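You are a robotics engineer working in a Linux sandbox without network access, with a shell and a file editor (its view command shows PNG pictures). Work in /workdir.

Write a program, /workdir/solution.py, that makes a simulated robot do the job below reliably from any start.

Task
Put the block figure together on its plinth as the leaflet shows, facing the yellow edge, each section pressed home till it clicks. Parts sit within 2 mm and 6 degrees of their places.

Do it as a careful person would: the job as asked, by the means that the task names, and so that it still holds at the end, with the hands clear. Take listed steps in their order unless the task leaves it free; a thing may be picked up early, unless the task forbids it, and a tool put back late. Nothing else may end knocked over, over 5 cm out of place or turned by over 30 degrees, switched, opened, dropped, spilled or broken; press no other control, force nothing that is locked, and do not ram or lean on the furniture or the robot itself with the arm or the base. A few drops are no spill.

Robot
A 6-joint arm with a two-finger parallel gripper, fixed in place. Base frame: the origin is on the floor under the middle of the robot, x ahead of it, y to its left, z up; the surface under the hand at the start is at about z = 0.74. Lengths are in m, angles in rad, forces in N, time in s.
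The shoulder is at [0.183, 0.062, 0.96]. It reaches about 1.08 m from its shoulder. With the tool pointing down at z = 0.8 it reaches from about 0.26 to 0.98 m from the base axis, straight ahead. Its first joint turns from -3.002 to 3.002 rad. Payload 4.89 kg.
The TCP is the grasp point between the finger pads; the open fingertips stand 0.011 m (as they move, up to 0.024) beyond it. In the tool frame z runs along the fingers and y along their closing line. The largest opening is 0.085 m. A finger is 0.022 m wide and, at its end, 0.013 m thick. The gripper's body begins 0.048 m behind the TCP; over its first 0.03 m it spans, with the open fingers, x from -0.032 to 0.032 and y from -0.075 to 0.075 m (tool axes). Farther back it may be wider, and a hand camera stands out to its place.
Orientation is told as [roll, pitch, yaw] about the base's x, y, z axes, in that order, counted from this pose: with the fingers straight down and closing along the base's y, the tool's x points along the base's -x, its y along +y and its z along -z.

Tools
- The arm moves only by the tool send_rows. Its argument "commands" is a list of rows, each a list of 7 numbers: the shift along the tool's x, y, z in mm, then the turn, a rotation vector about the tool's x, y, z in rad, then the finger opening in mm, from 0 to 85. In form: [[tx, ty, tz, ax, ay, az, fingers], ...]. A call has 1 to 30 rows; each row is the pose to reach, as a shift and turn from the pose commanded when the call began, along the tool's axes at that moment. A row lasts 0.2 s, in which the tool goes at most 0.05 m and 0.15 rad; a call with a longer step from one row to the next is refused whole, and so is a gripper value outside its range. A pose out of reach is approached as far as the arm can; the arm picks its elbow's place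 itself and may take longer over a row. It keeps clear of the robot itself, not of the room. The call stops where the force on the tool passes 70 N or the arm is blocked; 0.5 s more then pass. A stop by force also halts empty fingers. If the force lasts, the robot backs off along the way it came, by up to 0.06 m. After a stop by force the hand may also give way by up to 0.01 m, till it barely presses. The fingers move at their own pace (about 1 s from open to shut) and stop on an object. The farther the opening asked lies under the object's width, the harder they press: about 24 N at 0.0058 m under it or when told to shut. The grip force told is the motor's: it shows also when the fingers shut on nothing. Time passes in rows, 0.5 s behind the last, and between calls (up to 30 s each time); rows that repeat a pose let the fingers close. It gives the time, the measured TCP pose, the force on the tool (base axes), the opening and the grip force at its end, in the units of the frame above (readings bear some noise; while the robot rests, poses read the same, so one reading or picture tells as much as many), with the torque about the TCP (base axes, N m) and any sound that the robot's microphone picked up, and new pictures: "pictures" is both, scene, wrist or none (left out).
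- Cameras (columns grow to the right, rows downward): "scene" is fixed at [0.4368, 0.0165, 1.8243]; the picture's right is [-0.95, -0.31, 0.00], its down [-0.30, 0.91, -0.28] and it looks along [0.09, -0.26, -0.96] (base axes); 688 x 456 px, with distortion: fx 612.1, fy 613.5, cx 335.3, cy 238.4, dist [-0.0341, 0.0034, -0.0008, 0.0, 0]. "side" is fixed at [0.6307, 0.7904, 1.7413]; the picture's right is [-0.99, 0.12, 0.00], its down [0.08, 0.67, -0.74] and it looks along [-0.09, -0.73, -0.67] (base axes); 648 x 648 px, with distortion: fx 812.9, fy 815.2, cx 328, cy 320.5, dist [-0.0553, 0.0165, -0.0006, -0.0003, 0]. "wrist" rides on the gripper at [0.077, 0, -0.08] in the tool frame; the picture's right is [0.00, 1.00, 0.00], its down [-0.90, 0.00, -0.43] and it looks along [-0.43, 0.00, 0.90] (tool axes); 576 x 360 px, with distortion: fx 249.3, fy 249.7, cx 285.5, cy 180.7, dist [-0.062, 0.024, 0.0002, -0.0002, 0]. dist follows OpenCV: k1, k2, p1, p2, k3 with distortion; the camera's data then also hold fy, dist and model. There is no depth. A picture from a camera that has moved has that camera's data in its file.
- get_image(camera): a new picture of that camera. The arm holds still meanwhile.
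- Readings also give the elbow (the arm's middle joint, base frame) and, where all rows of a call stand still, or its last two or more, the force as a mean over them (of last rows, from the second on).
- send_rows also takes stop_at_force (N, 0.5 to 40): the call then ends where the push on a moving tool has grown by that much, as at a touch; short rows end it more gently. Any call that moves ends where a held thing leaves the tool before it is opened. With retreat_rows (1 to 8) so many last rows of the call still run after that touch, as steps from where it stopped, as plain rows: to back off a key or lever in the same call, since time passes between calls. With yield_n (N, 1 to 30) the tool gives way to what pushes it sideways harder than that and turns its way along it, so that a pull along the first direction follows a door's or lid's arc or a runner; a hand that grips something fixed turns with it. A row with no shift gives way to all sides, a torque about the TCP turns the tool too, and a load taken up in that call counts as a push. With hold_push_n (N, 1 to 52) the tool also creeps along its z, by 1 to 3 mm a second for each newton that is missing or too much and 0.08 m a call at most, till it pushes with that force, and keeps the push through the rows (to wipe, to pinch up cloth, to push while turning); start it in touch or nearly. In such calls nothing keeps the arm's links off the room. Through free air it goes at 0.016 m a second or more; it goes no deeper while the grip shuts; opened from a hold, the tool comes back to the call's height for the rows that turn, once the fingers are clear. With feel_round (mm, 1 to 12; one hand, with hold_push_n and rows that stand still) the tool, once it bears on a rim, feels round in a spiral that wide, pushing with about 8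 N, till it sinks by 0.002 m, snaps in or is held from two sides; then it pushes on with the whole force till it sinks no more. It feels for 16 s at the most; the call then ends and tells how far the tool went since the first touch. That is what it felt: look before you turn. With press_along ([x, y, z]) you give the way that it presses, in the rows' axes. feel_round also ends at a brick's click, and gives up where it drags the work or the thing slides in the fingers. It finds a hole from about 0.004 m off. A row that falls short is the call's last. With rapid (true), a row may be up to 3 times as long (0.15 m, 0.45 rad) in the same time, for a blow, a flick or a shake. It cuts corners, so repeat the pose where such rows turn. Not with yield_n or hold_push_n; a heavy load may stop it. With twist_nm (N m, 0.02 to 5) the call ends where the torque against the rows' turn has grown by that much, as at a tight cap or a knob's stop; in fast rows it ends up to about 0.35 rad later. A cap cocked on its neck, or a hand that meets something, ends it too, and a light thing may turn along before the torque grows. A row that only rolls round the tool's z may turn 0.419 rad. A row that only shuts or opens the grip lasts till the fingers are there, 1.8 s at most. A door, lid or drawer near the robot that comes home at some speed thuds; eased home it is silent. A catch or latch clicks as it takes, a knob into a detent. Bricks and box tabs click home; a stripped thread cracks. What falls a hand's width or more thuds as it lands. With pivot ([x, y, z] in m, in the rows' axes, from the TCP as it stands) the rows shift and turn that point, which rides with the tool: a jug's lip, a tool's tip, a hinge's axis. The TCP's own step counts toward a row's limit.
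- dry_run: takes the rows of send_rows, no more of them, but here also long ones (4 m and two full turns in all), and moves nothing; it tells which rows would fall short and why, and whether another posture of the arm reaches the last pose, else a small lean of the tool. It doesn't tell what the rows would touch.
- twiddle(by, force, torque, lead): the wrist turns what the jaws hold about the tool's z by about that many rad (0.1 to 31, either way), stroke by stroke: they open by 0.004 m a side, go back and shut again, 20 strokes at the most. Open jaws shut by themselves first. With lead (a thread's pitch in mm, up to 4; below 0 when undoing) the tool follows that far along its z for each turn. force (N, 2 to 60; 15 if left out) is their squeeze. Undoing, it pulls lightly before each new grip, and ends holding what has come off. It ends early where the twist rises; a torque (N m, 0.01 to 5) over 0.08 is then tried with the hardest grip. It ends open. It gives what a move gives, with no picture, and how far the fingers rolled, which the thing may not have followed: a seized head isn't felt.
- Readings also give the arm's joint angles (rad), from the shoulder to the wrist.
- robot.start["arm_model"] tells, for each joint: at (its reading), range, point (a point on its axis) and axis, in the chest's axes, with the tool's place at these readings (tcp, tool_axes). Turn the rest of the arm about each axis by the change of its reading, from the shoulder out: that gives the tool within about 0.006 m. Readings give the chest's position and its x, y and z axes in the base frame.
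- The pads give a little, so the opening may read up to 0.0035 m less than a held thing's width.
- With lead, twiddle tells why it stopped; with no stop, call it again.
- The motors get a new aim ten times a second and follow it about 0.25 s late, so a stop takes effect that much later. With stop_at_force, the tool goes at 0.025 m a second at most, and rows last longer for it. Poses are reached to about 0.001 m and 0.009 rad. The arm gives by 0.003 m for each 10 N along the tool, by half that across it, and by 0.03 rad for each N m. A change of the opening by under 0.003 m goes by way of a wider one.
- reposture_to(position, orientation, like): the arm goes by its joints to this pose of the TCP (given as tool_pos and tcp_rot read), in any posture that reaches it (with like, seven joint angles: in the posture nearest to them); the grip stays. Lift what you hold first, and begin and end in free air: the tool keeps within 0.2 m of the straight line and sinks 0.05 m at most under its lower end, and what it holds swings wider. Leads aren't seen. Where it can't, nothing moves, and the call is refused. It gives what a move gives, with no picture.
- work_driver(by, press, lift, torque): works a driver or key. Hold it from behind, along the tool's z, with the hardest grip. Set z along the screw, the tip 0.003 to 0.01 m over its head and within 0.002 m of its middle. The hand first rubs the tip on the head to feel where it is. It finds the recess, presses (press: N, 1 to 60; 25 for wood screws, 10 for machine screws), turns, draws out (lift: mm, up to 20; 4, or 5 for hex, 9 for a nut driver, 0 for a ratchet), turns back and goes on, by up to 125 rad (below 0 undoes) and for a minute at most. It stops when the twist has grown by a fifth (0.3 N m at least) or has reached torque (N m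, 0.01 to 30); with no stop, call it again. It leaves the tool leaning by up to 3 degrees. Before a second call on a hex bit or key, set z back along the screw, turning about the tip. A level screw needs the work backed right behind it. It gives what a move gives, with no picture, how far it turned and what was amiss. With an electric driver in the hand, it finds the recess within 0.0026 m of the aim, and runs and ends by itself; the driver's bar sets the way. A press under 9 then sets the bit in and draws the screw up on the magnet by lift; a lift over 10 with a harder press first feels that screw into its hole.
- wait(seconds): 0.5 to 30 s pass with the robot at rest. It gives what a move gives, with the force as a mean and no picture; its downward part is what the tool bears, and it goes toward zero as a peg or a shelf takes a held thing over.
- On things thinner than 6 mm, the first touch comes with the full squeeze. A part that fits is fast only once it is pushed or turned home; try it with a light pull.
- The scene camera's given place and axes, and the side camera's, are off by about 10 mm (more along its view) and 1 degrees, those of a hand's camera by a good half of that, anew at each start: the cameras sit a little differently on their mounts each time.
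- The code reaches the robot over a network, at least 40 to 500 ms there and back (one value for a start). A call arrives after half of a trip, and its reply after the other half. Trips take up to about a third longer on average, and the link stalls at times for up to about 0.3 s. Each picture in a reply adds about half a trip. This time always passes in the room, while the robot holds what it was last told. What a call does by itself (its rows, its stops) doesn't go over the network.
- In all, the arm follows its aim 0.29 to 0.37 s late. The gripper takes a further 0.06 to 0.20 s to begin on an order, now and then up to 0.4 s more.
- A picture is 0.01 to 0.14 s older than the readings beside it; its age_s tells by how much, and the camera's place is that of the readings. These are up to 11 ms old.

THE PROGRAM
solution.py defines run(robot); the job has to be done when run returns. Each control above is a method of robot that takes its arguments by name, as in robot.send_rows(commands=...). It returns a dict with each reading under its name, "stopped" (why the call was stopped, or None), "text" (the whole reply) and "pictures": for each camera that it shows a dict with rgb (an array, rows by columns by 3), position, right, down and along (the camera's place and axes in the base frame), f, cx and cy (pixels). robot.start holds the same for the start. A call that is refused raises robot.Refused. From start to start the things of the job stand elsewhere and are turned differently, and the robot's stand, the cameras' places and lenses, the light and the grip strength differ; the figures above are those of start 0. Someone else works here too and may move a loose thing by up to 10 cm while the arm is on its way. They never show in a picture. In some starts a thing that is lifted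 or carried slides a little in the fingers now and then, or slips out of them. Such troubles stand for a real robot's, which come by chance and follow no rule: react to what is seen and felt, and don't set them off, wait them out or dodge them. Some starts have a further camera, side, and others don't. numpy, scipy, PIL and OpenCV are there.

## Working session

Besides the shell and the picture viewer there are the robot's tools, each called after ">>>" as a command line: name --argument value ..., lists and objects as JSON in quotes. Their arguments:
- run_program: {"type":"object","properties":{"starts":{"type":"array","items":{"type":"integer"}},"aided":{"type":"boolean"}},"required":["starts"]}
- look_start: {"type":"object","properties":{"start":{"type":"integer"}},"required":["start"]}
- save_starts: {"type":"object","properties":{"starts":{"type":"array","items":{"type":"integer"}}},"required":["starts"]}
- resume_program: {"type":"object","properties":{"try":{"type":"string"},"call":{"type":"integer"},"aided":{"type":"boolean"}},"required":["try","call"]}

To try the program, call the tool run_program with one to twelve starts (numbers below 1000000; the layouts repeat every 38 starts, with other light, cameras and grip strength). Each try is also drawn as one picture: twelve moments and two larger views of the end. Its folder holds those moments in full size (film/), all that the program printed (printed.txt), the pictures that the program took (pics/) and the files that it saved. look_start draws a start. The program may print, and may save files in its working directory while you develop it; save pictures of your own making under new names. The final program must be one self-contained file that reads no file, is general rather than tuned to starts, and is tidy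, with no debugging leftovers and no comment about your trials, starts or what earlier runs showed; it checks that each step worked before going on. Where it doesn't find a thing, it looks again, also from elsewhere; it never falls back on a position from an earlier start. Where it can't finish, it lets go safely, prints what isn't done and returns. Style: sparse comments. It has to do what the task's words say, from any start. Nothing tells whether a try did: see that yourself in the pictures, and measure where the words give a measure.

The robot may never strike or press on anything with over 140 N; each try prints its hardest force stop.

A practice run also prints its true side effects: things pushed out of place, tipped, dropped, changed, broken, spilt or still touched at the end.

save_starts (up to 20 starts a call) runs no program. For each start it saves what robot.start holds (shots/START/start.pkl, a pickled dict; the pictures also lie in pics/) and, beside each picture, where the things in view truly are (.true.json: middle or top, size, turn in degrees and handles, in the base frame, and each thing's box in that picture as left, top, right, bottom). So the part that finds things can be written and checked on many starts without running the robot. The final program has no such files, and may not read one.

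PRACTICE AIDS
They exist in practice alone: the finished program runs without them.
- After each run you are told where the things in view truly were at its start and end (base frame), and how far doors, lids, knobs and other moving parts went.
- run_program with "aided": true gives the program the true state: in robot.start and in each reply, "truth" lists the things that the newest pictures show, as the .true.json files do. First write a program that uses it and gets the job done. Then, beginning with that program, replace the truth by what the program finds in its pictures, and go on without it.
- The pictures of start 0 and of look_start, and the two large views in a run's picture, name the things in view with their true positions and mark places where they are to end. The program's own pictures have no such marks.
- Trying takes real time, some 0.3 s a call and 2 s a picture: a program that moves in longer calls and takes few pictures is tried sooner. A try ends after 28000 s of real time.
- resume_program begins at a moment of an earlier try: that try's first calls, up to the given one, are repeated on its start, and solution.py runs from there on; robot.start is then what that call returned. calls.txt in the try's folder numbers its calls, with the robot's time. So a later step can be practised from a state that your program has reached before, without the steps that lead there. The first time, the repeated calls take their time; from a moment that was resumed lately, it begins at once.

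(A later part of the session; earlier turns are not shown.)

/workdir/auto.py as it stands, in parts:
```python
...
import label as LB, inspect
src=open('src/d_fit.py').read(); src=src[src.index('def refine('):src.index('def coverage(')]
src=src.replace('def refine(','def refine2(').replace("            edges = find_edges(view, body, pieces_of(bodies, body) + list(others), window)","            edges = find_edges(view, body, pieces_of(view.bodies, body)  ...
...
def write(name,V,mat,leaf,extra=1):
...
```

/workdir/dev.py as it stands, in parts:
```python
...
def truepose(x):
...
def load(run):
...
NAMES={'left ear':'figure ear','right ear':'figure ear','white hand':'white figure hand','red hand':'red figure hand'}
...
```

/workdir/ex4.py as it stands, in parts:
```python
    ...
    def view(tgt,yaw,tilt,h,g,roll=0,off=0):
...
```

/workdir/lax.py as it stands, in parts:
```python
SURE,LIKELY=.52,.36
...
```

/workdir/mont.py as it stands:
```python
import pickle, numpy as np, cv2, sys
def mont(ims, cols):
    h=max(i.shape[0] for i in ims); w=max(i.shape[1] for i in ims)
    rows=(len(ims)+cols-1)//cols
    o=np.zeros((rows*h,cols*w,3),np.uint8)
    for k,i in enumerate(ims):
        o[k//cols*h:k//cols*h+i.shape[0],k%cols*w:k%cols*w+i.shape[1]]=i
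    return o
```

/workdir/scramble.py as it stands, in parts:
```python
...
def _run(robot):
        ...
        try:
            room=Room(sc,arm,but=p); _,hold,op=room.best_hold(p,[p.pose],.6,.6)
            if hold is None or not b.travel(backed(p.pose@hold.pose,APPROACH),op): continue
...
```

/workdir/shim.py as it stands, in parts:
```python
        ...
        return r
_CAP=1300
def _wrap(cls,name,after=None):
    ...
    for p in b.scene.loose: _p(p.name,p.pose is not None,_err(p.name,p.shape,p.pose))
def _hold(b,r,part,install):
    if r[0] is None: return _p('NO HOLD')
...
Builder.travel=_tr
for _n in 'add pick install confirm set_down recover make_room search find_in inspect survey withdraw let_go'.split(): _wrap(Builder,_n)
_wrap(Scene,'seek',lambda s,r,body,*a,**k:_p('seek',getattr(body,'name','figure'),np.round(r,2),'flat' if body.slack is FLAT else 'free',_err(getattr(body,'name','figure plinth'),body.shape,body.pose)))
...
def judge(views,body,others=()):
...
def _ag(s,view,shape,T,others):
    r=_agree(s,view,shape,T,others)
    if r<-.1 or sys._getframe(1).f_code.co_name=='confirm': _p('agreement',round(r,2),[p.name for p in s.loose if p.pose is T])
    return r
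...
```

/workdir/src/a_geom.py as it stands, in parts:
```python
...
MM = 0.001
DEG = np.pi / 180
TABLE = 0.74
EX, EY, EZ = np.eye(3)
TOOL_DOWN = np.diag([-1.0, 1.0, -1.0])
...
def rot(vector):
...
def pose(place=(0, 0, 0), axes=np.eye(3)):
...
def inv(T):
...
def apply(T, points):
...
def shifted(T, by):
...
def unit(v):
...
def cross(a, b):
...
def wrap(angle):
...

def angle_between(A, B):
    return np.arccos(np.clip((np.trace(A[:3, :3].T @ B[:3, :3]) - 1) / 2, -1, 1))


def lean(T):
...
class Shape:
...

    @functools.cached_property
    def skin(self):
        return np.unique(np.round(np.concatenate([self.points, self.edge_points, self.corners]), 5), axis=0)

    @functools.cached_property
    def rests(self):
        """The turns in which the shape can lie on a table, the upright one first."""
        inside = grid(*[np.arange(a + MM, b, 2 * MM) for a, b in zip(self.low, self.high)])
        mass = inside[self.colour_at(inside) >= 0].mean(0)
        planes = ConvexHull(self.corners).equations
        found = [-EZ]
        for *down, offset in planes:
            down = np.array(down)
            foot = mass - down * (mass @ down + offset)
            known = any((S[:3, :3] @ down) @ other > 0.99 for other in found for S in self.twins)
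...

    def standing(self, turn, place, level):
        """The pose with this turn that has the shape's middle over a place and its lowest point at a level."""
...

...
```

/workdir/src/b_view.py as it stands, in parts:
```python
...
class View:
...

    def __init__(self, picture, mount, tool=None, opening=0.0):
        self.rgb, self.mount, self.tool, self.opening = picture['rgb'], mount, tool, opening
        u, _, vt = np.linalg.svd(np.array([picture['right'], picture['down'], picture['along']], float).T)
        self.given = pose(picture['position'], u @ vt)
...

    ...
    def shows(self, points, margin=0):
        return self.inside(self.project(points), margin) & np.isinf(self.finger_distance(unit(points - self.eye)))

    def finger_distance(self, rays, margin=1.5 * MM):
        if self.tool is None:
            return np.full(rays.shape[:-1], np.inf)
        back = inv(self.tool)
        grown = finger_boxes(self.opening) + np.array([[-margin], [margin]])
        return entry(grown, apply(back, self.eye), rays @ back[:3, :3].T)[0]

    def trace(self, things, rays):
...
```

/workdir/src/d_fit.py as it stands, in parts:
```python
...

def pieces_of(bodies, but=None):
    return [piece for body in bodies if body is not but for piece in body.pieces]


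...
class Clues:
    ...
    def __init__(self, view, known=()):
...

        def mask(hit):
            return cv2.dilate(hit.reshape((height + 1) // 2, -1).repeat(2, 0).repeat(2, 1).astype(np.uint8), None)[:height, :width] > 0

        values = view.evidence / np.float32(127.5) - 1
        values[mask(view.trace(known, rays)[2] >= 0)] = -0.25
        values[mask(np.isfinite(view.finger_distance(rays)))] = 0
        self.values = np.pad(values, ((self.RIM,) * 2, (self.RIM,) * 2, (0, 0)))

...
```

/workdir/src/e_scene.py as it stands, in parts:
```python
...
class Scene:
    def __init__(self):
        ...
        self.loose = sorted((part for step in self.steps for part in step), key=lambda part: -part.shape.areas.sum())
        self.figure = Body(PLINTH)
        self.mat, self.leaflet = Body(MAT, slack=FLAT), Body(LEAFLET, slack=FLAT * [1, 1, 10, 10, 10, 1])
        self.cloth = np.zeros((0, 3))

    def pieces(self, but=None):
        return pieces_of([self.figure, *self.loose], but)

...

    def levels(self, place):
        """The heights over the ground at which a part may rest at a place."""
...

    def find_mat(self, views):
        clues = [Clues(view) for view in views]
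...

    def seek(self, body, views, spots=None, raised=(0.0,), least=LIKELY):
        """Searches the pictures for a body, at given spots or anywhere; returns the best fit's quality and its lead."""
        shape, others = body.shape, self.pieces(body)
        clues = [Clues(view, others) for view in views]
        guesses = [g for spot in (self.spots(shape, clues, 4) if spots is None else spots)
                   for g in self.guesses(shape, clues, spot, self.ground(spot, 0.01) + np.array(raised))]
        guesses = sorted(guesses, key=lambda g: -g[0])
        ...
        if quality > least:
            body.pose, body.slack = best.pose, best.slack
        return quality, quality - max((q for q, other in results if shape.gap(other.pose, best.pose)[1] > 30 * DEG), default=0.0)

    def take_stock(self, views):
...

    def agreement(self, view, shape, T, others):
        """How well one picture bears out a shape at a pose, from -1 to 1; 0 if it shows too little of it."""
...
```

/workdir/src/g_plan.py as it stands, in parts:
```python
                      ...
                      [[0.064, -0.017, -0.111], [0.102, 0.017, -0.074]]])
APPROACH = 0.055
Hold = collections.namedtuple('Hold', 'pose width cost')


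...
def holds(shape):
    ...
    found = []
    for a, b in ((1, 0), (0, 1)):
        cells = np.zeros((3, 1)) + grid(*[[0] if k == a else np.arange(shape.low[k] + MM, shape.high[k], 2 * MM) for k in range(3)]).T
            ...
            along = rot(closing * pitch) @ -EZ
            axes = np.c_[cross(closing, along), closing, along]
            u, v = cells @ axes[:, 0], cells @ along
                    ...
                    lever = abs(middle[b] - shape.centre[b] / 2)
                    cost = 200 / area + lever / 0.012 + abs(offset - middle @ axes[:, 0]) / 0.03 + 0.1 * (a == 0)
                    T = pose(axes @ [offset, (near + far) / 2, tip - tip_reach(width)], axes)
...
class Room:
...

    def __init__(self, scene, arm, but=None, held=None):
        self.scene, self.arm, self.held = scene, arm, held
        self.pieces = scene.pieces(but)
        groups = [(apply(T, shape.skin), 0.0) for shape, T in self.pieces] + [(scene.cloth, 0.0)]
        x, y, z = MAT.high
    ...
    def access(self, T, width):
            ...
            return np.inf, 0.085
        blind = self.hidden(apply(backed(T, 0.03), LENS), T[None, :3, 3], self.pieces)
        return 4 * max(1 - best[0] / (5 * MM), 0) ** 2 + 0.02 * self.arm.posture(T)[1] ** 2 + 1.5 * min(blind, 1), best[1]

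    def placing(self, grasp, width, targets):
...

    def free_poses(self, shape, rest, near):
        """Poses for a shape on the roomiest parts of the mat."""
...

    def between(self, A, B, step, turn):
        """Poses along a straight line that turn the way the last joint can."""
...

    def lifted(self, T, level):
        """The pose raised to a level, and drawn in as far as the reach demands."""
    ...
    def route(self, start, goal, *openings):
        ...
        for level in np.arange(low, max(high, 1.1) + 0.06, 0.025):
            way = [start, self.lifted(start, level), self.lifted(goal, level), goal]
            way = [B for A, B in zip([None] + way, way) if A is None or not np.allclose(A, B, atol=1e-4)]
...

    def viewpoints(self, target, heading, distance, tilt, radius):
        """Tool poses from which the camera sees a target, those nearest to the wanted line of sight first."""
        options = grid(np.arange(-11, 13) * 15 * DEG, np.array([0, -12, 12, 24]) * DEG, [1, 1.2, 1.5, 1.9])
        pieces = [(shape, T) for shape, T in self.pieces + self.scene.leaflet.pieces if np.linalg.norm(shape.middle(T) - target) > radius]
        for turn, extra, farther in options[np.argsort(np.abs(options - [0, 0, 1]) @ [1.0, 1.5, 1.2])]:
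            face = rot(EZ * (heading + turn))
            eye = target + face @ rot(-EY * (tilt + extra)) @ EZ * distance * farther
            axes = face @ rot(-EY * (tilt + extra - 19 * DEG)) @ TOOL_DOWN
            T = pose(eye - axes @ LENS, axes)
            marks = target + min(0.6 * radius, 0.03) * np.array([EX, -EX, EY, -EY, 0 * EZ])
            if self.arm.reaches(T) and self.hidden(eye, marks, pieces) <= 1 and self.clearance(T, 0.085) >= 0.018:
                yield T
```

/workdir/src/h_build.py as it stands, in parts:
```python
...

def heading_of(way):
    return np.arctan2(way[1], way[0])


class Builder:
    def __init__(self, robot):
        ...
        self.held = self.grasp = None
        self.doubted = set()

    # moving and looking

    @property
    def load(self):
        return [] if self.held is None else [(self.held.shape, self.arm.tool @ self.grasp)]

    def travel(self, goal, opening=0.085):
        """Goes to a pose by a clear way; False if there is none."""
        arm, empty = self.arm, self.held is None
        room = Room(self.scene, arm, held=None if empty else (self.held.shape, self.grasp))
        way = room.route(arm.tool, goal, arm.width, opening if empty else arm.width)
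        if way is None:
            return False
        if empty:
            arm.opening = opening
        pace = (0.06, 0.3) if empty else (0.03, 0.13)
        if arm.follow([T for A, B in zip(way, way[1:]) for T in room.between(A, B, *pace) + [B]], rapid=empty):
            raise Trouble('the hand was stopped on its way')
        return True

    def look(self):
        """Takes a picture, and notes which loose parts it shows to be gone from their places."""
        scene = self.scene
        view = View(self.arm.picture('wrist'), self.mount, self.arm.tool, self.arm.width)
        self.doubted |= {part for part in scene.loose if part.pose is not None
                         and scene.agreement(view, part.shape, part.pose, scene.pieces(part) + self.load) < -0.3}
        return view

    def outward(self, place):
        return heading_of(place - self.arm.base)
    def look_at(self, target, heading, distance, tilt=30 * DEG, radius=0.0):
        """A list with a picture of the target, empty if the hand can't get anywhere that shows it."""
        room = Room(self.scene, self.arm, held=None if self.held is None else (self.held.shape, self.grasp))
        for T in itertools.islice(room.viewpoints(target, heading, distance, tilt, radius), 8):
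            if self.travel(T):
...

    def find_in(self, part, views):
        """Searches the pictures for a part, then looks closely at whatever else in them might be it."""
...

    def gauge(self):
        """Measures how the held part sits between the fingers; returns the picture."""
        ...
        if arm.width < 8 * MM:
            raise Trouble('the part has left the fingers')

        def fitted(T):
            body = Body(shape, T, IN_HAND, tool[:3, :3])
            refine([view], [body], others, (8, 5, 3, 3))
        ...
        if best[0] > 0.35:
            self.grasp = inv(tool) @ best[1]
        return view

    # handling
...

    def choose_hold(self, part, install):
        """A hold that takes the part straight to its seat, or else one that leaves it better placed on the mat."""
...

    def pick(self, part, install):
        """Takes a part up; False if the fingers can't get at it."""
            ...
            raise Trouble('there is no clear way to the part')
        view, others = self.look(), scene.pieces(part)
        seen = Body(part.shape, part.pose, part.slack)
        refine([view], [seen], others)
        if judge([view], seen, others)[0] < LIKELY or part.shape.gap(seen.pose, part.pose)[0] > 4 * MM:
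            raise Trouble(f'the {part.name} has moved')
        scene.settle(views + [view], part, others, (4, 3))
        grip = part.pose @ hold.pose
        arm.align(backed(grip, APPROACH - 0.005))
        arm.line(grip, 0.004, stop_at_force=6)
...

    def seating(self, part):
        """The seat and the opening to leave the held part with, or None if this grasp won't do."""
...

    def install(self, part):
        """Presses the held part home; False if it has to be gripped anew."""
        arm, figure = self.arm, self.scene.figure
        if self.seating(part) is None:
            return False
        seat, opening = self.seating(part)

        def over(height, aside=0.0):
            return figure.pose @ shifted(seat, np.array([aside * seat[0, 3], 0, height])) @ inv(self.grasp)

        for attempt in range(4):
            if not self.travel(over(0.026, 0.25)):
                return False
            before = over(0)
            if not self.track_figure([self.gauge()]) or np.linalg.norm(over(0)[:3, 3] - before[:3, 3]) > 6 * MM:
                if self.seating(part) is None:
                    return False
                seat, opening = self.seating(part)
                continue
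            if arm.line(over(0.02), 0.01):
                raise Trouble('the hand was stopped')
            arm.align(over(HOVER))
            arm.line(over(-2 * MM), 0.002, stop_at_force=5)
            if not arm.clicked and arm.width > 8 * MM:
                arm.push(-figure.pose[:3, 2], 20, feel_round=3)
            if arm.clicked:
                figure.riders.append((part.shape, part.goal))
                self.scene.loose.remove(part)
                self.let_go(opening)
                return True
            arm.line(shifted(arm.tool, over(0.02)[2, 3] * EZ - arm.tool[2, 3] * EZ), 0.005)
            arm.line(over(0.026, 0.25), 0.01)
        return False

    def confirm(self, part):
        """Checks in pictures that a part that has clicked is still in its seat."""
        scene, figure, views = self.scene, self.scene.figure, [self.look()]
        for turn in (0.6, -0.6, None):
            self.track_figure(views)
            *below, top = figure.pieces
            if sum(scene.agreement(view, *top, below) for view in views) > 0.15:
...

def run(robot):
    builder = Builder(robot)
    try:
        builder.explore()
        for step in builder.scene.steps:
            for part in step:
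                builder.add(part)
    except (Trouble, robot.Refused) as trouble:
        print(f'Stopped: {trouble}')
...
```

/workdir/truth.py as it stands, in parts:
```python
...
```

View /workdir/v/a.png

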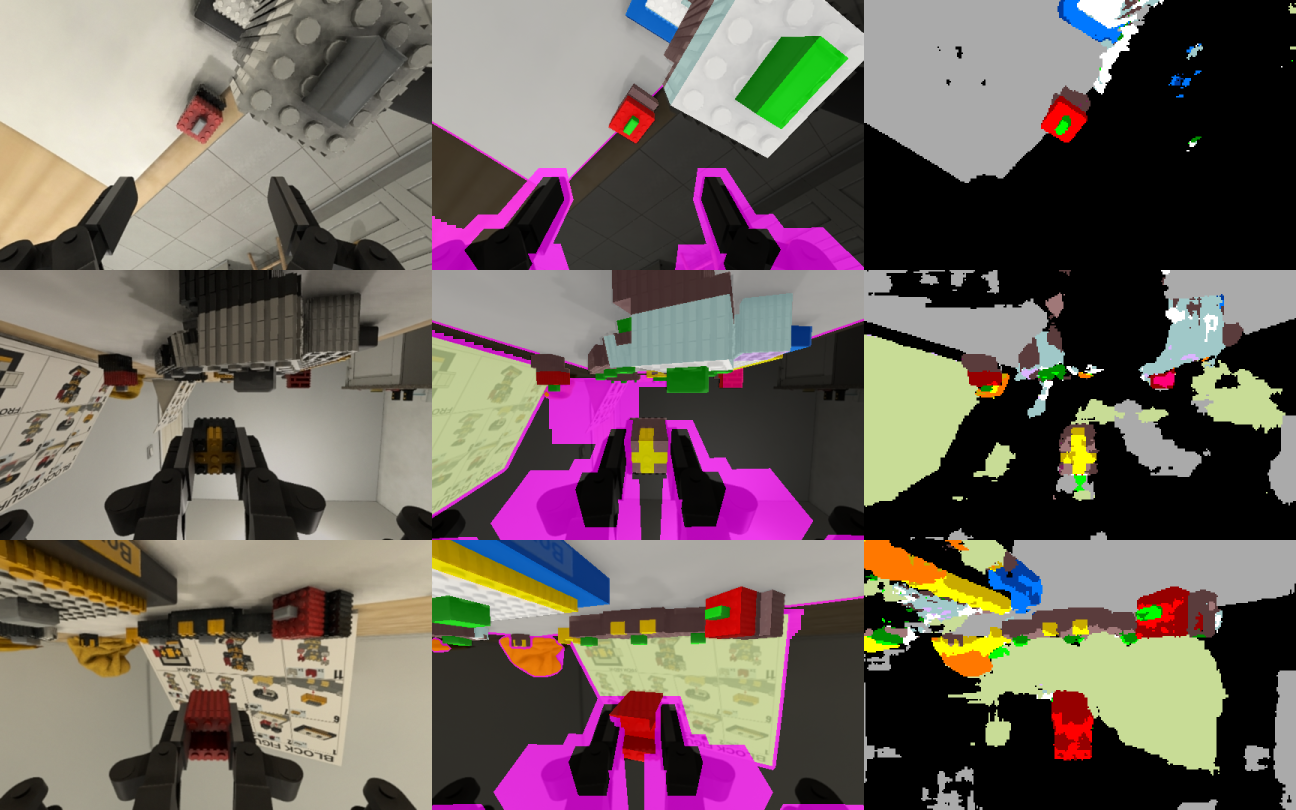

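```bash
cd /workdir && export OPENBLAS_NUM_THREADS=1 && cp -r src src_v1 && nohup python3 train.py net2.npy net3.npy 4200 0.002 'ds/scene*.npy=1.5' 'ds/01[23]*.npy=1.2' 'ds/*.npy=1' > tr3.log 2>&1 &
cd /workdir && python3 - <<'E'
import re
def sub(f,a,b,n=1):
    s=open(f).read(); assert s.count(a)>=1,(f,a); 
    if n==1: assert s.count(a)==1,(f,a,s.count(a))
    open(f,'w').write(s.replace(a,b))
# ---- geometry
sub('src/a_geom.py','''    @functools.cached_property
    def rests(self):
        """The turns in which the shape can lie on a table, the upright one first."""
        inside = grid(*[np.arange(a + MM, b, 2 * MM) for a, b in zip(self.low, self.high)])
        mass = inside[self.colour_at(inside) >= 0].mean(0)
        planes = ConvexHull(self.corners).equations
        found = [-EZ]
        for *down, offset in planes:
            down = np.array(down)
            foot = mass - down * (mass @ down + offset)
''','''    @functools.cached_property
    def mass(self):
        inside = grid(*[np.arange(a + MM, b, 2 * MM) for a, b in zip(self.low, self.high)])
        return inside[self.colour_at(inside) >= 0].mean(0)

    @functools.cached_property
    def rests(self):
        """The turns in which the shape can lie on a table, the upright one first."""
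        planes = ConvexHull(self.corners).equations
        found = [-EZ]
        for *down, offset in planes:
            down = np.array(down)
            foot = self.mass - down * (self.mass @ down + offset)
''')
sub('src/a_geom.py','''    def standing(self, turn, place, level):''','''    @functools.cached_property
    def releases(self):
        """The turns in which the shape can be let go, the best first, each with the lean that it then comes to rest in."""
        def rights_itself(axis, angle):
            heights = [((self.mass - self.corners) @ rot(axis * a * DEG)[2]).max() for a in range(0, angle + 15, 2)]
            return np.all(np.diff(heights) > 0)

        tipped = [rot(axis * angle * DEG) for angle in (18, 32, 45) for axis in (EX, -EX, EY, -EY) if rights_itself(axis, angle)]
        lying = {tuple((R @ S[:3, :3])[2].round(2)): R @ S[:3, :3] for R in self.rests[1:] for S in self.twins}
        return [(R, 0.0) for R in [np.eye(3), *tipped]] + [(R, lean(R)) for R in lying.values()]

    def standing(self, turn, place, level):''')
sub('src/a_geom.py','''def angle_between(A, B):''','''def heading_of(way):
    return np.arctan2(way[1], way[0])


def angle_between(A, B):''')
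sub('src/h_build.py','''def heading_of(way):
    return np.arctan2(way[1], way[0])


''','')
# ---- view
sub('src/b_view.py','''    def __init__(self, picture, mount, tool=None, opening=0.0):
        self.rgb, self.mount, self.tool, self.opening = picture['rgb'], mount, tool, opening
''','''    def __init__(self, picture, mount, tool=None, opening=0.0, load=()):
        self.rgb, self.mount, self.tool, self.opening, self.load = picture['rgb'], mount, tool, opening, load
''')
sub('src/b_view.py','''        if self.tool is None:
            return np.full(rays.shape[:-1], np.inf)
        back = inv(self.tool)
        grown = finger_boxes(self.opening) + np.array([[-margin], [margin]])
        return entry(grown, apply(back, self.eye), rays @ back[:3, :3].T)[0]
''','''        """Distance along rays to the fingers or what they hold."""
        distance = np.full(rays.shape[:-1], np.inf)
        if self.tool is not None:
            for boxes, T in [(finger_boxes(self.opening), self.tool), *((shape.boxes, T) for shape, T in self.load)]:
                distance = np.minimum(distance, entry(boxes + [[-margin], [margin]], apply(inv(T), self.eye), rays @ T[:3, :3])[0])
        return distance
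''')
for f in ('src/b_view.py','src/d_fit.py','label.py'): sub(f,'finger_distance','hand_distance',0)
# ---- clues
sub('src/d_fit.py','''        def mask(hit):
            return cv2.dilate(hit.reshape((height + 1) // 2, -1).repeat(2, 0).repeat(2, 1).astype(np.uint8), None)[:height, :width] > 0

        values = view.evidence / np.float32(127.5) - 1
        values[mask(view.trace(known, rays)[2] >= 0)] = -0.25
        values[mask(np.isfinite(view.hand_distance(rays)))] = 0
''','''        def spread(marks):
            return cv2.dilate(marks.reshape((height + 1) // 2, (width + 1) // 2, -1).repeat(2, 0).repeat(2, 1), None)[:height, :width]

        expected = spread(np.eye(len(COLOUR), dtype=np.uint8)[view.trace(known, rays)[1]])
        explained = np.clip((view.evidence * expected)[..., 1:].max(-1, keepdims=True) / np.float32(150) - np.float32(0.4), 0, 1)
        values = (view.evidence / np.float32(127.5) - np.float32(0.75)) * (1 - explained) - np.float32(0.25)
        values[spread(np.isfinite(view.hand_distance(rays)).astype(np.uint8)) > 0] = 0
''')
sub('src/d_fit.py','''def pieces_of(bodies, but=None):
    return [piece for body in bodies if body is not but for piece in body.pieces]''','''def pieces_of(bodies, *but):
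    return [piece for body in bodies if body not in but for piece in body.pieces]''')
E
```

```text
(no output)
```

```bash
cd /workdir && cat > sub.py <<'E'
def sub(f,a,b,n=1):
    s=open(f).read(); assert s.count(a)>=1,(f,a)
    if n==1: assert s.count(a)==1,(f,a,s.count(a))
    open(f,'w').write(s.replace(a,b))
def between(f,a,b,new):
    s=open(f).read(); i=s.index(a); j=s.index(b,i) if b else len(s); open(f,'w').write(s[:i]+new+s[j:])
E
python3 - <<'E'
from sub import *
f='src/e_scene.py'
sub(f,'''        self.figure = Body(PLINTH)
''','''        self.doubted = set()
        self.figure = Body(PLINTH)
''')
sub(f,'''    def pieces(self, but=None):
        return pieces_of([self.figure, *self.loose], but)''','''    def pieces(self, *but):
        return pieces_of([self.figure, *self.loose], *but)''')
between(f,'    def levels(self','    def find_mat','''    def levels(self, place, pieces):
        """The heights at which a part may lie around a place: on the ground, on the plinth or on top of something."""
        starts = place * [1, 1, 0] + grid([-0.015, 0, 0.015], [-0.015, 0, 0.015], [1.2])
        tops = [1.2 - entry(shape.boxes, apply(inv(T), starts), np.tile(-T[2, :3], (len(starts), 1)))[0] for shape, T in pieces]
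        found = [float(self.ground(place, 0.01))]
        for top in np.sort(np.r_[np.max(tops, 0), tops[0]] if tops else []):
            if top > found[-1] + 0.012:
                found.append(top)
        return found

''')
sub(f,'''    def seek(self, body, views, spots=None, raised=(0.0,), least=LIKELY):''','''    def seek(self, body, views, spots=None, least=LIKELY):''')
sub(f,'''body.shape, self.pieces(body)
        clues''','''body.shape, self.pieces(body, *self.doubted)
        clues''')
sub(f,'self.ground(spot, 0.01) + np.array(raised))','self.levels(spot, others))')
sub(f,'''            body.pose, body.slack = best.pose, best.slack
''','''            body.pose, body.slack = best.pose, best.slack
            self.doubted.discard(body)
''')
sub(f,'''    def agreement(self, view, shape, T, others):''','''    def agreement(self, view, shape, T, others):''')
f='src/g_plan.py'
sub(f,'''APPROACH = 0.055
''','''APPROACH = 0.055
SIDE_STEPS = np.array([[0, 0, 0]] + [rot(EZ * a) @ EX * d for d in (0.05, 0.09, 0.14) for a in np.arange(8) * 45 * DEG])
''')
between(f,'    for a, b in ((1, 0), (0, 1)):','            axes = np.c_[cross(closing','''    for a, b, c in ((1, 0, 2), (0, 1, 2), (2, 0, 1)):
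        closing = np.eye(3)[a]
        cells = grid(*[[0] if k == a else np.arange(shape.low[k] + MM, shape.high[k], 2 * MM) for k in range(3)])
        within = ((cells.T[[b, c]] > shape.boxes[:, 0][:, [b, c], None]) & (cells.T[[b, c]] < shape.boxes[:, 1][:, [b, c], None])).all(1)
        low = np.where(within, shape.boxes[:, 0, a, None], 1).min(0)
        high = np.where(within, shape.boxes[:, 1, a, None], -1).max(0)
        cells, low, high = cells[low < high], low[low < high], high[low < high]
        firm = shape.colour_at(cells + np.outer(high - MM, closing)) != PEG
        for pitch in np.arange(24) * 15 * DEG:
            along = rot(closing * pitch) @ -np.eye(3)[c]
''')
sub(f,'+ 0.1 * (a == 0)','+ (0.1, 0, 1.5)[a]')
sub(f,'''    def __init__(self, scene, arm, but=None, held=None):
        self.scene, self.arm, self.held = scene, arm, held
        self.pieces = scene.pieces(but)
''','''    def __init__(self, scene, arm, *but, held=None):
        self.scene, self.arm, self.held = scene, arm, held
        self.pieces = scene.pieces(*but)
''')
between(f,'    def free_poses','    def between','''    def free_poses(self, shape, turn, near):
        """Poses for a shape on the roomiest parts of the mat; one that lies there can be got at from its top."""
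        cells = apply(self.scene.mat.pose, grid(np.arange(-0.3, 0.3, 0.01), np.arange(-0.14, 0.14, 0.01), [MAT.high[2]]))
        cells = cells[self.scene.mat_margin(cells) > shape.radius + 5 * MM]
        space = self.floor_plan.query(cells[:, :2])[0] - shape.radius
        reach = np.linalg.norm((cells - self.arm.base)[:, :2], axis=1)
        score = np.minimum(space, 0.06) - 0.05 * np.linalg.norm(cells - near, axis=1) - 0.12 * np.abs(reach - 0.56)
        found = []
        for _ in range(3):
            spot = cells[score.argmax()]
            score[np.linalg.norm(cells - spot, axis=1) < 0.07] = -np.inf
            for a in np.arange(12) * 30 * DEG:
                T = shape.standing(rot(EZ * a) @ turn, spot, MAT_TOP)
                again = pose(spot + 0.025 * EZ, rot(EZ * heading_of(T[:3, 2])) @ rot(EY * 55 * DEG) @ TOOL_DOWN)
                if self.gap(T, shape.boxes, 0.02) > 6 * MM and (lean(T) < 1 or self.arm.reaches(again) and self.clearance(again, 0.06) > 0):
                    found.append(T)
        return found

    @functools.cached_property
    def floor_plan(self):
        return cKDTree(self.points[self.points[:, 2] > MAT_TOP + 2 * MM, :2])

''')
between(f,'    def lifted','    def viewpoints','''    def at_level(self, T, level):
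        """The pose brought to a level, and drawn in as far as the reach demands; None if that is not enough."""
        inward = unit((self.arm.base - T[:3, 3]) * [1, 1, 0])
        moved = (shifted(T, EZ * (level - T[2, 3]) + inward * pull) for pull in np.arange(0, 0.2, 0.02))
        return next((T for T in moved if self.arm.posture(T, loose=True) is not None), None)

    def route(self, start, goal, margin, *openings):
        """The corners of a short clear way, or None. A load is carried low, and over the mat."""
        ends = (start, goal)
        gaps = [self.clearance(T, *openings) for T in ends]
        if min(gaps) == -1:
            return None
        corners = hand_boxes(round(openings[0], 3), round(openings[-1], 3))[1]
        if self.held is not None:
            corners = np.r_[corners, apply(self.held[1], self.held[0].corners)]
        floors = [self.height(T, corners) for T in ends]

        def fits(T):
            away = [np.linalg.norm(T[:3, 3] - end[:3, 3]) for end in ends]
            need = min(margin, *(min(0.6 * gap, gap - MM) + 0.1 * d for gap, d in zip(gaps, away)))
            floor = min(0.06 if self.held is None else 0.028, *(f - 9 * MM + 0.4 * d for f, d in zip(floors, away)))
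            return self.height(T, corners) >= floor and self.clearance(T, *openings) >= need

        def clear(A, B):
            if B is None or self.arm.posture(B, loose=True) is None:
                return False
            poses = self.between(A, B, 0.02, 0.15)
            return all(fits(poses[k]) for k in sorted(range(len(poses)), key=lambda k: (len(poses) - 1 - k) % 4))

        @functools.lru_cache(None)
        def beside(end, step):
            T = shifted(ends[end], SIDE_STEPS[step])
            over_mat = self.held is None or self.scene.mat_margin(T[:3, 3]) > 0.02
            return T if step == 0 or over_mat and clear(ends[end], T) else None

        @functools.lru_cache(None)
        def porch(end, step, level):
            T = beside(end, step)
            corner = None if T is None else self.at_level(T, level)
            return [ends[end], T, corner] if T is not None and clear(T, corner) else None

        def rate(z):
            return 1 + (0 if self.held is None else 20) * np.maximum(z - MAT_TOP - 0.04, 0)

        steps = np.arange(len(SIDE_STEPS))
        options = grid(steps, steps, [start[2, 3], goal[2, 3], *np.arange(0.79, max(start[2, 3], goal[2, 3], 1.1) + 0.06, 0.02)])
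        levels, sides = options[:, 2], [SIDE_STEPS[options[:, end].astype(int)] for end in (0, 1)]
        costs = np.linalg.norm((start[:3, 3] + sides[0] - goal[:3, 3] - sides[1])[:, :2], axis=1) * rate(levels)
        for T, side, detour in zip(ends, sides, (1.0, 1.0 if self.held is None else 0.05)):
            costs += np.linalg.norm(side, axis=1) * rate(T[2, 3]) + detour * side.any(1) + np.abs(levels - T[2, 3]) * rate((levels + T[2, 3]) / 2)
        ways = ((porch(0, int(i), level), porch(1, int(j), level)) for i, j, level in options[np.argsort(costs, kind='stable')])
        for out, back in itertools.islice(filter(all, ways), 500):
            if clear(out[-1], back[-1]):
                way = out + back[::-1]
                return [B for A, B in zip([None] + way, way) if A is None or not np.allclose(A, B, atol=1e-4)]
        return None

''')
between(f,'    def viewpoints',None,'''    def viewpoints(self, target, heading, distance, tilt, radius):
        """Tool poses from which the camera sees a target, those nearest to the wanted line of sight first."""
        options = grid(np.arange(-11, 13) * 15 * DEG, np.array([0, -12, 12, 24]) * DEG, [1, 1.2, 1.5, 1.9])
        pieces = [(shape, T) for shape, T in self.pieces + self.scene.leaflet.pieces if np.linalg.norm(shape.middle(T) - target) > radius]
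        for turn, extra, farther in options[np.argsort(np.abs(options - [0, 0, 1]) @ [1.0, 1.5, 1.2])]:
            face = rot(EZ * (heading + turn))
            eye = target + face @ rot(-EY * (tilt + extra)) @ EZ * distance * farther
            axes = face @ rot(-EY * (tilt + extra - (19 if self.held is None else 5) * DEG)) @ TOOL_DOWN
            T = pose(eye - axes @ LENS, axes)
            marks = target + min(0.6 * radius, 0.03) * np.array([EX, -EX, EY, -EY, 0 * EZ])
            if self.arm.reaches(T) and self.hidden(eye, marks, pieces) <= 1 and self.clearance(T, 0.085) >= 0.018:
                yield T
''')
E
grep -n "rot(EY \* 55" src/g_plan.py | head -2
```

```text
179:                again = pose(spot + 0.025 * EZ, rot(EZ * heading_of(T[:3, 2])) @ rot(EY * 55 * DEG) @ TOOL_DOWN)
```

```bash
cd /workdir && python3 - <<'E'
from sub import *
f='src/g_plan.py'
sub(f,'''        blind = self.hidden(apply(backed(T, 0.03), LENS), T[None, :3, 3], self.pieces)
        return 4 * max(1 - best[0] / (5 * MM), 0) ** 2 + 0.02 * self.arm.posture(T)[1] ** 2 + 1.5 * min(blind, 1), best[1]
''','''        lens = apply(backed(T, 0.03), LENS)
        blind = min(self.hidden(lens, T[None, :3, 3], self.pieces), 1) + max(1 - self.tree.query(lens)[0] / 0.08, 0)
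        return 4 * max(1 - best[0] / (5 * MM), 0) ** 2 + 0.02 * self.arm.posture(T)[1] ** 2 + 1.5 * blind, best[1]
''')
f='src/h_build.py'
sub(f,'''        self.doubted = set()
''','')
between(f,'    def travel(','    def outward','''    @property
    def room(self):
        return Room(self.scene, self.arm, held=None if self.held is None else (self.held.shape, self.grasp))

    def travel(self, goal, opening=0.085):
        """Goes to a pose by a clear way; False if there is none."""
        arm, room, empty = self.arm, self.room, self.held is None
        openings = arm.width, opening if empty else arm.width
        way = room.route(arm.tool, goal, 0.016, *openings) or room.route(arm.tool, goal, 0.006, *openings)
        if way is None:
            return False
        if empty:
            arm.opening = opening
        pace = (0.06, 0.3) if empty else (0.022, 0.13)
        if arm.follow([T for A, B in zip(way, way[1:]) for T in room.between(A, B, *pace) + [B]], rapid=empty):
            raise Trouble('the hand was stopped on its way' if empty else 'the carry was cut short')
        return True

    def look(self):
        """Takes a picture, and notes which loose parts it shows to be gone from their places."""
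        scene = self.scene
        view = View(self.arm.picture('wrist'), self.mount, self.arm.tool, self.arm.width, self.load)
        scene.doubted |= {part for part in scene.loose if part.pose is not None
                          and scene.agreement(view, part.shape, part.pose, scene.pieces(part)) < -0.3}
        return view

''')
sub(f,'''        room = Room(self.scene, self.arm, held=None if self.held is None else (self.held.shape, self.grasp))
        for T in itertools.islice(room.viewpoints(target, heading, distance, tilt, radius), 8):''','''        for T in itertools.islice(self.room.viewpoints(target, heading, distance, tilt, radius), 8):''')
between(f,'    def find_in(','    def gauge','''    def find_in(self, part, views, spots=()):
        """Searches the pictures for a part, then looks closely at whatever else in them might be it."""
        scene = self.scene
        if scene.seek(part, views, least=SURE)[0] > SURE:
            return True
        known = scene.pieces(*scene.doubted)
        for spot in [*scene.spots(part.shape, [Clues(view, known) for view in views], 3), *spots]:
            close = [view for turn in (-0.7, 0.7) for view in self.look_at(spot, self.outward(spot) + turn, 0.18, 22 * DEG, 0.03)]
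            if scene.seek(part, close, [spot])[0] > LIKELY:
                return True
        return False

    def search(self, part):
        """Looks for a part around the place where it was last, then over the whole table."""
        scene, last = self.scene, None if part.pose is None else part.middle
        part.pose = None
        scene.doubted.discard(part)
        if last is not None:
            views = [view for turn in (-0.6, 0.6) for view in self.look_at(last, self.outward(last) + turn, 0.28, 14 * DEG, 0.03)]
            if views and self.find_in(part, views, [last]):
                return True
        for sense in (1, -1):
            views = self.survey(sense)
            if not self.track_figure(views):
                self.find_figure()
            if sense < 0:
                for side in (-EY, EY):
                    views += self.look_at(scene.figure.middle, heading_of(scene.figure.pose[:3, :3] @ side), 0.25, 40 * DEG, 0.25)
                scene.take_stock(views)
            if part.pose is not None or self.find_in(part, views):
                return True
        return False

    def track_figure(self, views):
        """Fits the figure to new pictures; False if they don't bear it out."""
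        figure, others = self.scene.figure, self.scene.pieces(self.scene.figure)
        seen = Body(PLINTH, figure.pose, figure.slack, riders=figure.riders)
        refine(views, [seen], others, (8, 5, 3, 3))
        quality, amount = judge(views, seen, others)
        if quality > LIKELY and amount > 0.06:
            figure.pose = seen.pose
        return figure.pose is seen.pose

    def find_figure(self):
        """Looks at the figure from farther off, in case it has been moved."""
        scene, figure, views = self.scene, self.scene.figure, []
        for turn in (0.5, -0.5, 1.4, -1.4):
            views += self.look_at(figure.middle, self.outward(figure.middle) + turn, 0.32, 28 * DEG, 0.25)
            if len(views) > 1 and (self.track_figure(views) or scene.seek(figure, views)[0] > LIKELY):
                return
        raise Trouble('the figure was not found')

    def inspect(self, part):
        """Looks at a part from near by, from more sides if need be, till its pose is certain; returns the pictures."""
        scene, shape, views, quality = self.scene, part.shape, [], 0
        heading = heading_of(part.pose[:3, 1] + part.pose[:3, 2]) + 20 * DEG
        heading -= np.pi * round(wrap(heading - self.outward(part.middle)) / np.pi)
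        side = -np.sign(wrap(heading - self.outward(part.middle)))
        for turn in (0, 75 * side, -75 * side, 150 * side):
            views += self.look_at(part.middle, heading + turn * DEG, 0.125 + 0.8 * shape.radius, 33 * DEG, shape.radius)
            quality, lead = scene.seek(part, views, [part.middle], least=0.3)
            if views and quality < 0.3 or quality > SURE and lead > 0.03 and (part.slack is FLAT or len(views) > 1):
                break
        if quality < LIKELY:
            scene.doubted.add(part)
            raise Trouble(f'the {part.name} is not where it was')
        return views

''')
sub(f,'''            raise Trouble('the part has left the fingers')

''','''            raise Trouble('the part has left the fingers')
        view.load = []

''')
sub(f,'''            self.grasp = inv(tool) @ best[1]
        return view''','''            self.grasp = inv(tool) @ best[1]
        view.load = self.load
        return view''')
between(f,'    def choose_hold','    def pick(','''    def choose_hold(self, part, install, *ignored):
        """A hold that takes the part straight to its seat, or else one that leaves it better placed on the mat."""
        room, shape, leaning = Room(self.scene, self.arm, part, *ignored), part.shape, lean(part.pose)
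        best = room.best_hold(part, self.seats(part), 47 * DEG, 32 * DEG) if install else (np.inf, None, None)
        for turn, rest in shape.releases:
            gain = lean(turn) == 0 or lean(turn) < leaning - 0.5
            price = 2 + 2 * lean(turn) + 2 * (rest > 0) + 5 * (not gain)
            if best[0] > price + 4 and (gain or turn[2] @ part.pose[2, :3] > 0.9):
                targets = room.free_poses(shape, turn, part.middle)
                cost, hold, opening = room.best_hold(part, targets, 62 * DEG, 62 * DEG) if targets else (np.inf, None, None)
                if cost + price < best[0]:
                    best = cost + price, hold, opening
        return best[1:]

''')
between(f,"        view, others = self.look(), scene.pieces(part)","        grip = part.pose @ hold.pose",'''        view, others = self.look(), scene.pieces(part)
        alone = Body(part.shape, part.pose, part.slack)
        refine([view], [alone], others, (8, 5, 3))
        scene.settle(views + [view], part, others, (4, 3))
        quality, amount = judge([view], part, others)
        if amount > 0.15 and quality < max(0.4, judge([view], alone, others)[0] - 0.12):
            raise Trouble(f'the {part.name} has moved')
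''')
between(f,'    def seating(','def run(robot)','''    def install(self, part):
        """Presses the held part home; False if it has to be gripped anew."""
        arm, figure, sighted = self.arm, self.scene.figure, False

        def over(height, aside=0.0):
            return figure.pose @ shifted(seat, np.array([aside * seat[0, 3], 0, height])) @ inv(self.grasp)

        for _ in range(5):
            seats = [T for T in self.seats(part) if slant(T @ inv(self.grasp)) < 38 * DEG]
            _, target, opening = Room(self.scene, arm).placing(self.grasp, arm.width, seats)
            if target is None:
                return False
            seat = inv(figure.pose) @ target
            if not self.travel(over(0.026, 0.25)):
                return False
            before = over(0)
            if not self.track_figure([self.gauge()]) and not sighted:
                self.find_figure()
                sighted = True
                continue
            if np.linalg.norm(over(0)[:3, 3] - before[:3, 3]) > 6 * MM:
                continue
            if arm.line(over(0.02), 0.01):
                raise Trouble('the hand was stopped')
            arm.align(over(HOVER))
            arm.line(over(-2 * MM), 0.002, stop_at_force=5)
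            if not arm.clicked and arm.width > 8 * MM:
                arm.push(-figure.pose[:3, 2], 20, feel_round=3)
            if arm.clicked:
                figure.riders.append((part.shape, part.goal))
                self.scene.loose.remove(part)
                self.let_go(opening)
                return True
            arm.line(shifted(arm.tool, over(0.02)[2, 3] * EZ - arm.tool[2, 3] * EZ), 0.005)
            arm.line(over(0.026, 0.25), 0.01)
        return False

    def confirm(self, parts, views):
        """Checks in pictures that parts that have clicked are in their seats; one that is not counts as loose again."""
        scene, figure = self.scene, self.scene.figure

        def agreement(part):
            rest = Body(PLINTH, figure.pose, riders=[rider for rider in figure.riders if rider[1] is not part.goal])
            return sum(scene.agreement(view, part.shape, figure.pose @ part.goal, rest.pieces) for view in views)

        for turn in (0.6, -0.6):
            self.track_figure(views)
            unsure = [part for part in parts if agreement(part) < 0.15]
            if not unsure:
                return
            middle = np.mean([part.shape.middle(figure.pose @ part.goal) for part in unsure], 0)
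            views = views + self.look_at(middle, self.outward(middle) + turn, 0.2, 45 * DEG, 0.06)
        if not self.track_figure(views):
            self.find_figure()
            views = [self.look()]
        for part in [part for part in parts if agreement(part) < -0.3]:
            print(f'The {part.name} is not in its seat.')
            figure.riders = [rider for rider in figure.riders if rider[1] is not part.goal]
            part.pose = figure.pose @ part.goal
            scene.loose.append(part)
            scene.doubted.add(part)

    def set_down(self):
        """Puts the held part on a free spot of the mat, as upright as this grasp allows."""
        arm, shape = self.arm, self.held.shape
        room = Room(self.scene, arm)
        self.gauge()
        for turn, _ in shape.releases:
            if slant(pose(axes=turn) @ inv(self.grasp)) > 68 * DEG:
                continue
            _, target, opening = room.placing(self.grasp, arm.width, room.free_poses(shape, turn, arm.tool[:3, 3]))
            if target is not None and self.travel(shifted(target @ inv(self.grasp), EZ * 0.03)):
                self.gauge()
                arm.line(shifted(target @ inv(self.grasp), EZ * 0.012), 0.01)
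                arm.line(shifted(target @ inv(self.grasp), EZ * -0.005), 0.002, stop_at_force=3)
                break
        else:
            opening = min(arm.width + 0.012, 0.085)
            arm.line(shifted(arm.tool, EZ * (TABLE - arm.tool[2, 3])), 0.004, stop_at_force=3)
        self.let_go(opening)

    def recover(self):
        """Leaves the hand empty after a step has gone wrong."""
        for _ in range(3):
            if self.held is not None and self.arm.width < 8 * MM:
                part, self.held, place = self.held, None, self.arm.tool[:3, 3]
                part.pose = part.shape.standing(np.eye(3), place, self.scene.levels(place, self.scene.pieces())[-1])
                self.scene.doubted.add(part)
            if self.held is None:
                return
            with contextlib.suppress(Trouble):
                self.set_down()

    def make_room(self, part):
        """Moves a loose part out of another one's way."""
        distances = {other: np.linalg.norm(other.middle - part.middle) - other.shape.radius
                     for other in self.scene.loose if other is not part and other.pose is not None}
        near = [other for other in sorted(distances, key=distances.get)[:4] if distances[other] < 0.11]
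        for other in sorted(near, key=lambda other: self.choose_hold(part, True, other)[0] is None):
            if self.pick(other, False):
                return self.set_down()
        raise Trouble(f'the fingers cannot get at the {part.name}')

    def add(self, part):
        scene = self.scene
        for _ in range(12):
            if part not in scene.loose:
                return
            try:
                for other in [other for other in scene.loose if other in scene.doubted]:
                    self.search(other)
                if part.pose is None and not self.search(part):
                    break
                if not self.pick(part, True):
                    self.make_room(part)
                elif self.install(part):
                    self.confirm([part], [self.look()])
                else:
                    self.set_down()
            except Trouble as trouble:
                print(f'Trying again with the {part.name}: {trouble}.')
                self.recover()
        if part in scene.loose:
            raise Trouble(f'the {part.name} could not be ' + ('found' if part.pose is None else 'fitted'))

    def build(self):
        scene, parts = self.scene, [part for step in self.scene.steps for part in step]
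        self.explore()
        for _ in range(3):
            for part in parts:
                self.add(part)
            middle = scene.figure.middle + 0.11 * EZ
            self.confirm(parts, [view for turn in (-0.7, 0.7) for view in self.look_at(middle, self.outward(middle) + turn, 0.3, 50 * DEG, 0.2)])
            if not scene.loose:
                return

    def withdraw(self):
        self.recover()
        if self.scene.mat.pose is not None:
            raised = self.room.at_level(self.arm.tool, max(self.arm.tool[2, 3], 1.08))
            if raised is not None:
                self.travel(raised)


''')
sub(f,'''        builder.explore()
        for step in builder.scene.steps:
            for part in step:
                builder.add(part)
''','''        builder.build()
''')
sub('scramble.py','Room(sc,arm,but=p)','Room(sc,arm,p)'); sub('scramble.py','.lifted(','.at_level(',0)
sub('shim.py','def _hold(b,r,part,install):','def _hold(b,r,part,install,*ig):')
sub('shim.py',"'add pick install confirm","'add find_figure pick install confirm")
sub('shim.py',"sys._getframe(1).f_code.co_name=='confirm'","sys._getframe(2).f_code.co_name=='agreement'")
sub('shim.py','_CAP=1300','_CAP=2200')
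E
cat tr3.log; sed -n 1,60p scn.py
```

```text
346 60 0.6083
from auto import *
import furn
from truth import truth
def arm_mask(v,st):
    m=st['arm_model']; P=np.array(m['point'])+st['chest position']; n=np.array(m['axis'][1]); tcp=np.array(st['tool_pos'])
    segs=[(P[0]-[0,0,.2],P[0],.09),(P[1],P[3]+n*.138,.075),(P[3]+n*.138,P[3],.08),(P[3],P[4],.07),(P[4],P[5],.07),(P[5],P[6],.07),(P[6]+[0,0,.04],tcp+[0,0,.03],.06),(tcp+[0,-.06,.04],tcp+[0,.06,.04],.04),(tcp+[0,-.05,0],tcp+[0,.05,0],.025),(tcp+[-.08,0,.09],tcp+[.04,0,.1],.03)]
    o=np.zeros(v.size[::-1],np.uint8)
    for a,b,r in segs:
        for s in np.linspace(0,1,16):
            p=a+(b-a)*s; q=v.project(p)
            if np.abs(q).max()<3000: cv2.circle(o,tuple(q.astype(int)),int(r/np.linalg.norm(p-v.eye)*v.focal[0]*1.1),1,-1)
    return o>0
ims=[]
for s in range(int(sys.argv[1]),38,2):
    st=pickle.load(open(f'shots/{s}/start.pkl','rb')); M=np.eye(4); v=View(st['pictures']['scene'],M); v.truth=truth(s)
    th=[(SH[x['name']],truepose(x)) for x in v.truth if x['tilt']<2]; pts=np.concatenate([apply(T,sh.points[sh.normals[:,2]>0][::3]) for sh,T in th]); kk=np.concatenate([sh.kinds[sh.normals[:,2]>0][::3] for sh,T in th]); best=(-1,)
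    for a in grid(np.arange(-10,11),np.arange(-10,11),[-3,0,3])*.004:
        M[:]=pose(axes=rot(a)); best=max(best,(v.support(v.project(pts),kk).mean(),*a))
    M[:]=pose(axes=rot(best[1:])); MOUNT[:]=[.012,.012,.02,.03,.03,.03]
    I=solve([v],None,None,(5,4,3)); sc=Scene(); sc.find_mat([v]); sc.mat.pose=pose(sc.mat.pose[:3,3],rot(EZ*-135*DEG)); sc.mat.slack=FLAT*[1,1,1,1,1,1e-4]; refine([v],[sc.mat],pieces_of(v.all),(8,5,3))
    L,q=furn.find_leaflet([v],2)
    for b in v.all:
        if b.x['tilt']>=2 and b.pose is not None and b.x['tilt']>40: b.pose=None
    th=[(b.shape,b.pose) for b in v.all if b.pose is not None]; un=[(np.array(b.x['centre']),b.shape.radius+.003) for b in v.all if b.pose is None]
    lab,o=LB.label(v,th,un,sc.mat.pose,L); lab[arm_mask(v,st)&(lab>0)]=255
    rel=inv(sc.mat.pose)@L
    print(s,len(v.truth),round(best[0],2),(M[:3,3]*1000).round(),(rotvec(M)/DEG).round(1),q,sc.mat.pose[:2,3].round(3),rel[:2,3].round(3),round(np.arctan2(rel[1,0],rel[0,0])/DEG,1),flush=True)
    LB.store(f'scene_{s}',v,lab,o,th,[.5]*len(th)); pickle.dump((M,sc.mat.pose,L),open(f'fits/scene{s}.pkl','wb'))
    ims.append(cv2.resize((LB.PAL[lab]*.35+v.rgb[...,::-1]*.65).astype(np.uint8),None,fx=.58,fy=.58,interpolation=cv2.INTER_AREA))
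cv2.imwrite(f'v/lab{sys.argv[1]}.png',mont(ims,4))
```

```bash
cd /workdir && export OPENBLAS_NUM_THREADS=1 && cat > ksim.py <<'E'
# kinematic dry test of the planner: ksim.py mode seed count
from dev import *
from truth import truth
import types,traceback
refine=lambda *a,**k:None
judge=lambda *a,**k:(1,1)
class Fake(Arm):
    tool=None; width=.085; clicked=True
    def follow(s,poses,**o):
        for T in poses:
            s.rows+=1
            if s.posture(T,loose=True) is None: s.log.append('UNREACH')
            s.tool=T
            if s.b.held is not None: s.hs.append(apply(T@s.b.grasp,s.b.held.shape.corners)[:,2].min()-MAT_TOP)
    def grip(s,o): s.opening=o; s.width=o if o else s.b.lastw
    def stay(s,*a,**k): pass
class B(Builder):
    def look(s): return None
    def gauge(s): return None
    def track_figure(s,v): return True
    def confirm(s,*a): pass
    def inspect(s,part):
        if not s.look_at(part.middle,s.outward(part.middle),.125+.8*part.shape.radius,33*DEG,part.shape.radius): s.arm.log.append('NOVIEW')
        return []
    def choose_hold(s,part,install,*ig):
        h,o=Builder.choose_hold(s,part,install,*ig)
        if not ig:
            s.arm.log.append('NOHOLD' if h is None else f"{'' if install else part.name[:6]+':'}{'xyz'[np.abs(h.pose[:3,1]).argmax()]}{slant(part.pose@h.pose)/DEG:.0f}")
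            if h: s.lastw=h.width
        return h,o
    def travel(s,g,*a):
        t=time.time(); r=Builder.travel(s,g,*a); s.tmax=max(s.tmax,time.time()-t)
        if not r: s.arm.log.append('NOWAY')
        return r
    def let_go(s,o):
        p=s.held; Builder.let_go(s,o)
        if p in s.scene.loose:
            R,rest=max(p.shape.releases,key=lambda r:r[0][2]@p.pose[2,:3]); s.arm.log.append(f'>{lean(p.pose)/DEG:.0f}')
            T=p.pose[:3,:3] if rest else turn_onto(p.pose[:3,2],EZ)@p.pose[:3,:3]
            p.pose=p.shape.standing(T,p.middle,MAT_TOP)
    def search(s,p): return True
def setup(lay,rng):
    st=pickle.load(open(f'shots/{lay}/start.pkl','rb')); b=B(types.SimpleNamespace(start=st)); tool=b.arm.tool
    b.arm=Fake(types.SimpleNamespace(start=st)); a=b.arm; a.tool=tool; a.b=b; a.log=[]; a.rows=0; a.hs=[]; b.tmax=0; sc=b.scene; sc.settle=lambda *a:None
    _,sc.mat.pose,sc.leaflet.pose=pickle.load(open(f'fits/scene{lay}.pkl','rb'))
    if sc.mat.pose[:3,1]@sc.mat.middle<0: sc.mat.pose=sc.mat.pose@MAT.twins[1]
    tr=list(truth(lay)); sc.figure.pose=truepose([x for x in tr if x['name']=='figure plinth'][0])
    for p in sc.loose:
        x=next((x for x in tr if x['name']==NAMES.get(p.name,p.name)),None)
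        if x is None: continue
        tr.remove(x); R=min(p.shape.rests,key=lambda R:abs(lean(R)/DEG-x['tilt'])); c=np.array(x['centre'])
        p.pose=p.shape.standing(rot(EZ*x['yaw']*DEG)@R,c,float(sc.ground(c,.01)))
    return b
if __name__=='__main__':
  mode=sys.argv[1]
  for seed in range(int(sys.argv[2]),int(sys.argv[3])):
    rng=np.random.default_rng(seed); lay=seed%38; b=setup(lay,rng); sc=b.scene; parts=[p for s in sc.steps for p in s]; t=time.time(); out=[]
    if mode=='drop':
        k=seed%15; part=parts[k]
        for p in parts[:k]: sc.loose.remove(p); sc.figure.riders.append((p.shape,p.goal))
        R=[R for R,r in part.shape.releases if r]; R=R[rng.integers(len(R))]; room=Room(sc,b.arm,part)
        while True:
            c=sc.figure.middle+(part.middle-sc.figure.middle)*rng.random()+rng.normal(size=3)*.05 if part.pose is not None else sc.figure.middle+rng.normal(size=3)*.1
            T=part.shape.standing(rot(EZ*rng.random()*6.3)@R,c,float(sc.ground(c,.01)))
            if room.gap(T,part.shape.boxes,.02)>.002 and (inv(sc.mat.pose)@T)[1,3]>-.17: break
        part.pose=T; parts=[part]; out.append(f'up{T[2,:3].round(1)} d{np.linalg.norm((c-sc.figure.middle)[:2]):.2f} r{np.linalg.norm((c-b.arm.base)[:2]):.2f}')
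    for p in parts:
        if p.pose is None: out.append('missing '+p.name); sc.loose.remove(p); sc.figure.riders.append((p.shape,p.goal)); continue
        b.arm.log=[]
        try:
            with contextlib.redirect_stdout(None): b.add(p)
        except Trouble as e: b.arm.log=b.arm.log[:9]+['FAIL']; sc.loose.remove(p); sc.figure.riders.append((p.shape,p.goal))
        if len(b.arm.log)>1 or mode=='drop': out.append(p.name[:9]+' '+' '.join(b.arm.log[:14]))
    print(seed,' | '.join(out),f'rows {b.arm.rows} h {np.mean(b.arm.hs or [0])*1000:.0f} t {time.time()-t:.0f}/{b.tmax:.1f}',flush=True)
E
timeout 560 python3 ksim.py drop 0 45
```

```text
Traceback (most recent call last):
  File "/workdir/ksim.py", line 71, in <module>
    with contextlib.redirect_stdout(None): b.add(p)
                                           ~~~~~^^^
  File "/workdir/src/h_build.py", line 357, in add
    if not self.pick(part, True):
           ~~~~~~~~~^^^^^^^^^^^^
  File "/workdir/src/h_build.py", line 218, in pick
    refine([view], [alone], others, (8, 5, 3))
    ~~~~~~^^^^^^^^^^^^^^^^^^^^^^^^^^^^^^^^^^^^
  File "/workdir/src/d_fit.py", line 55, in refine
    anchors, mount = [body.pose for body in bodies], views[0].mount
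                                                     ^^^^^^^^^^^^^^
AttributeError: 'NoneType' object has no attribute 'mount'
```

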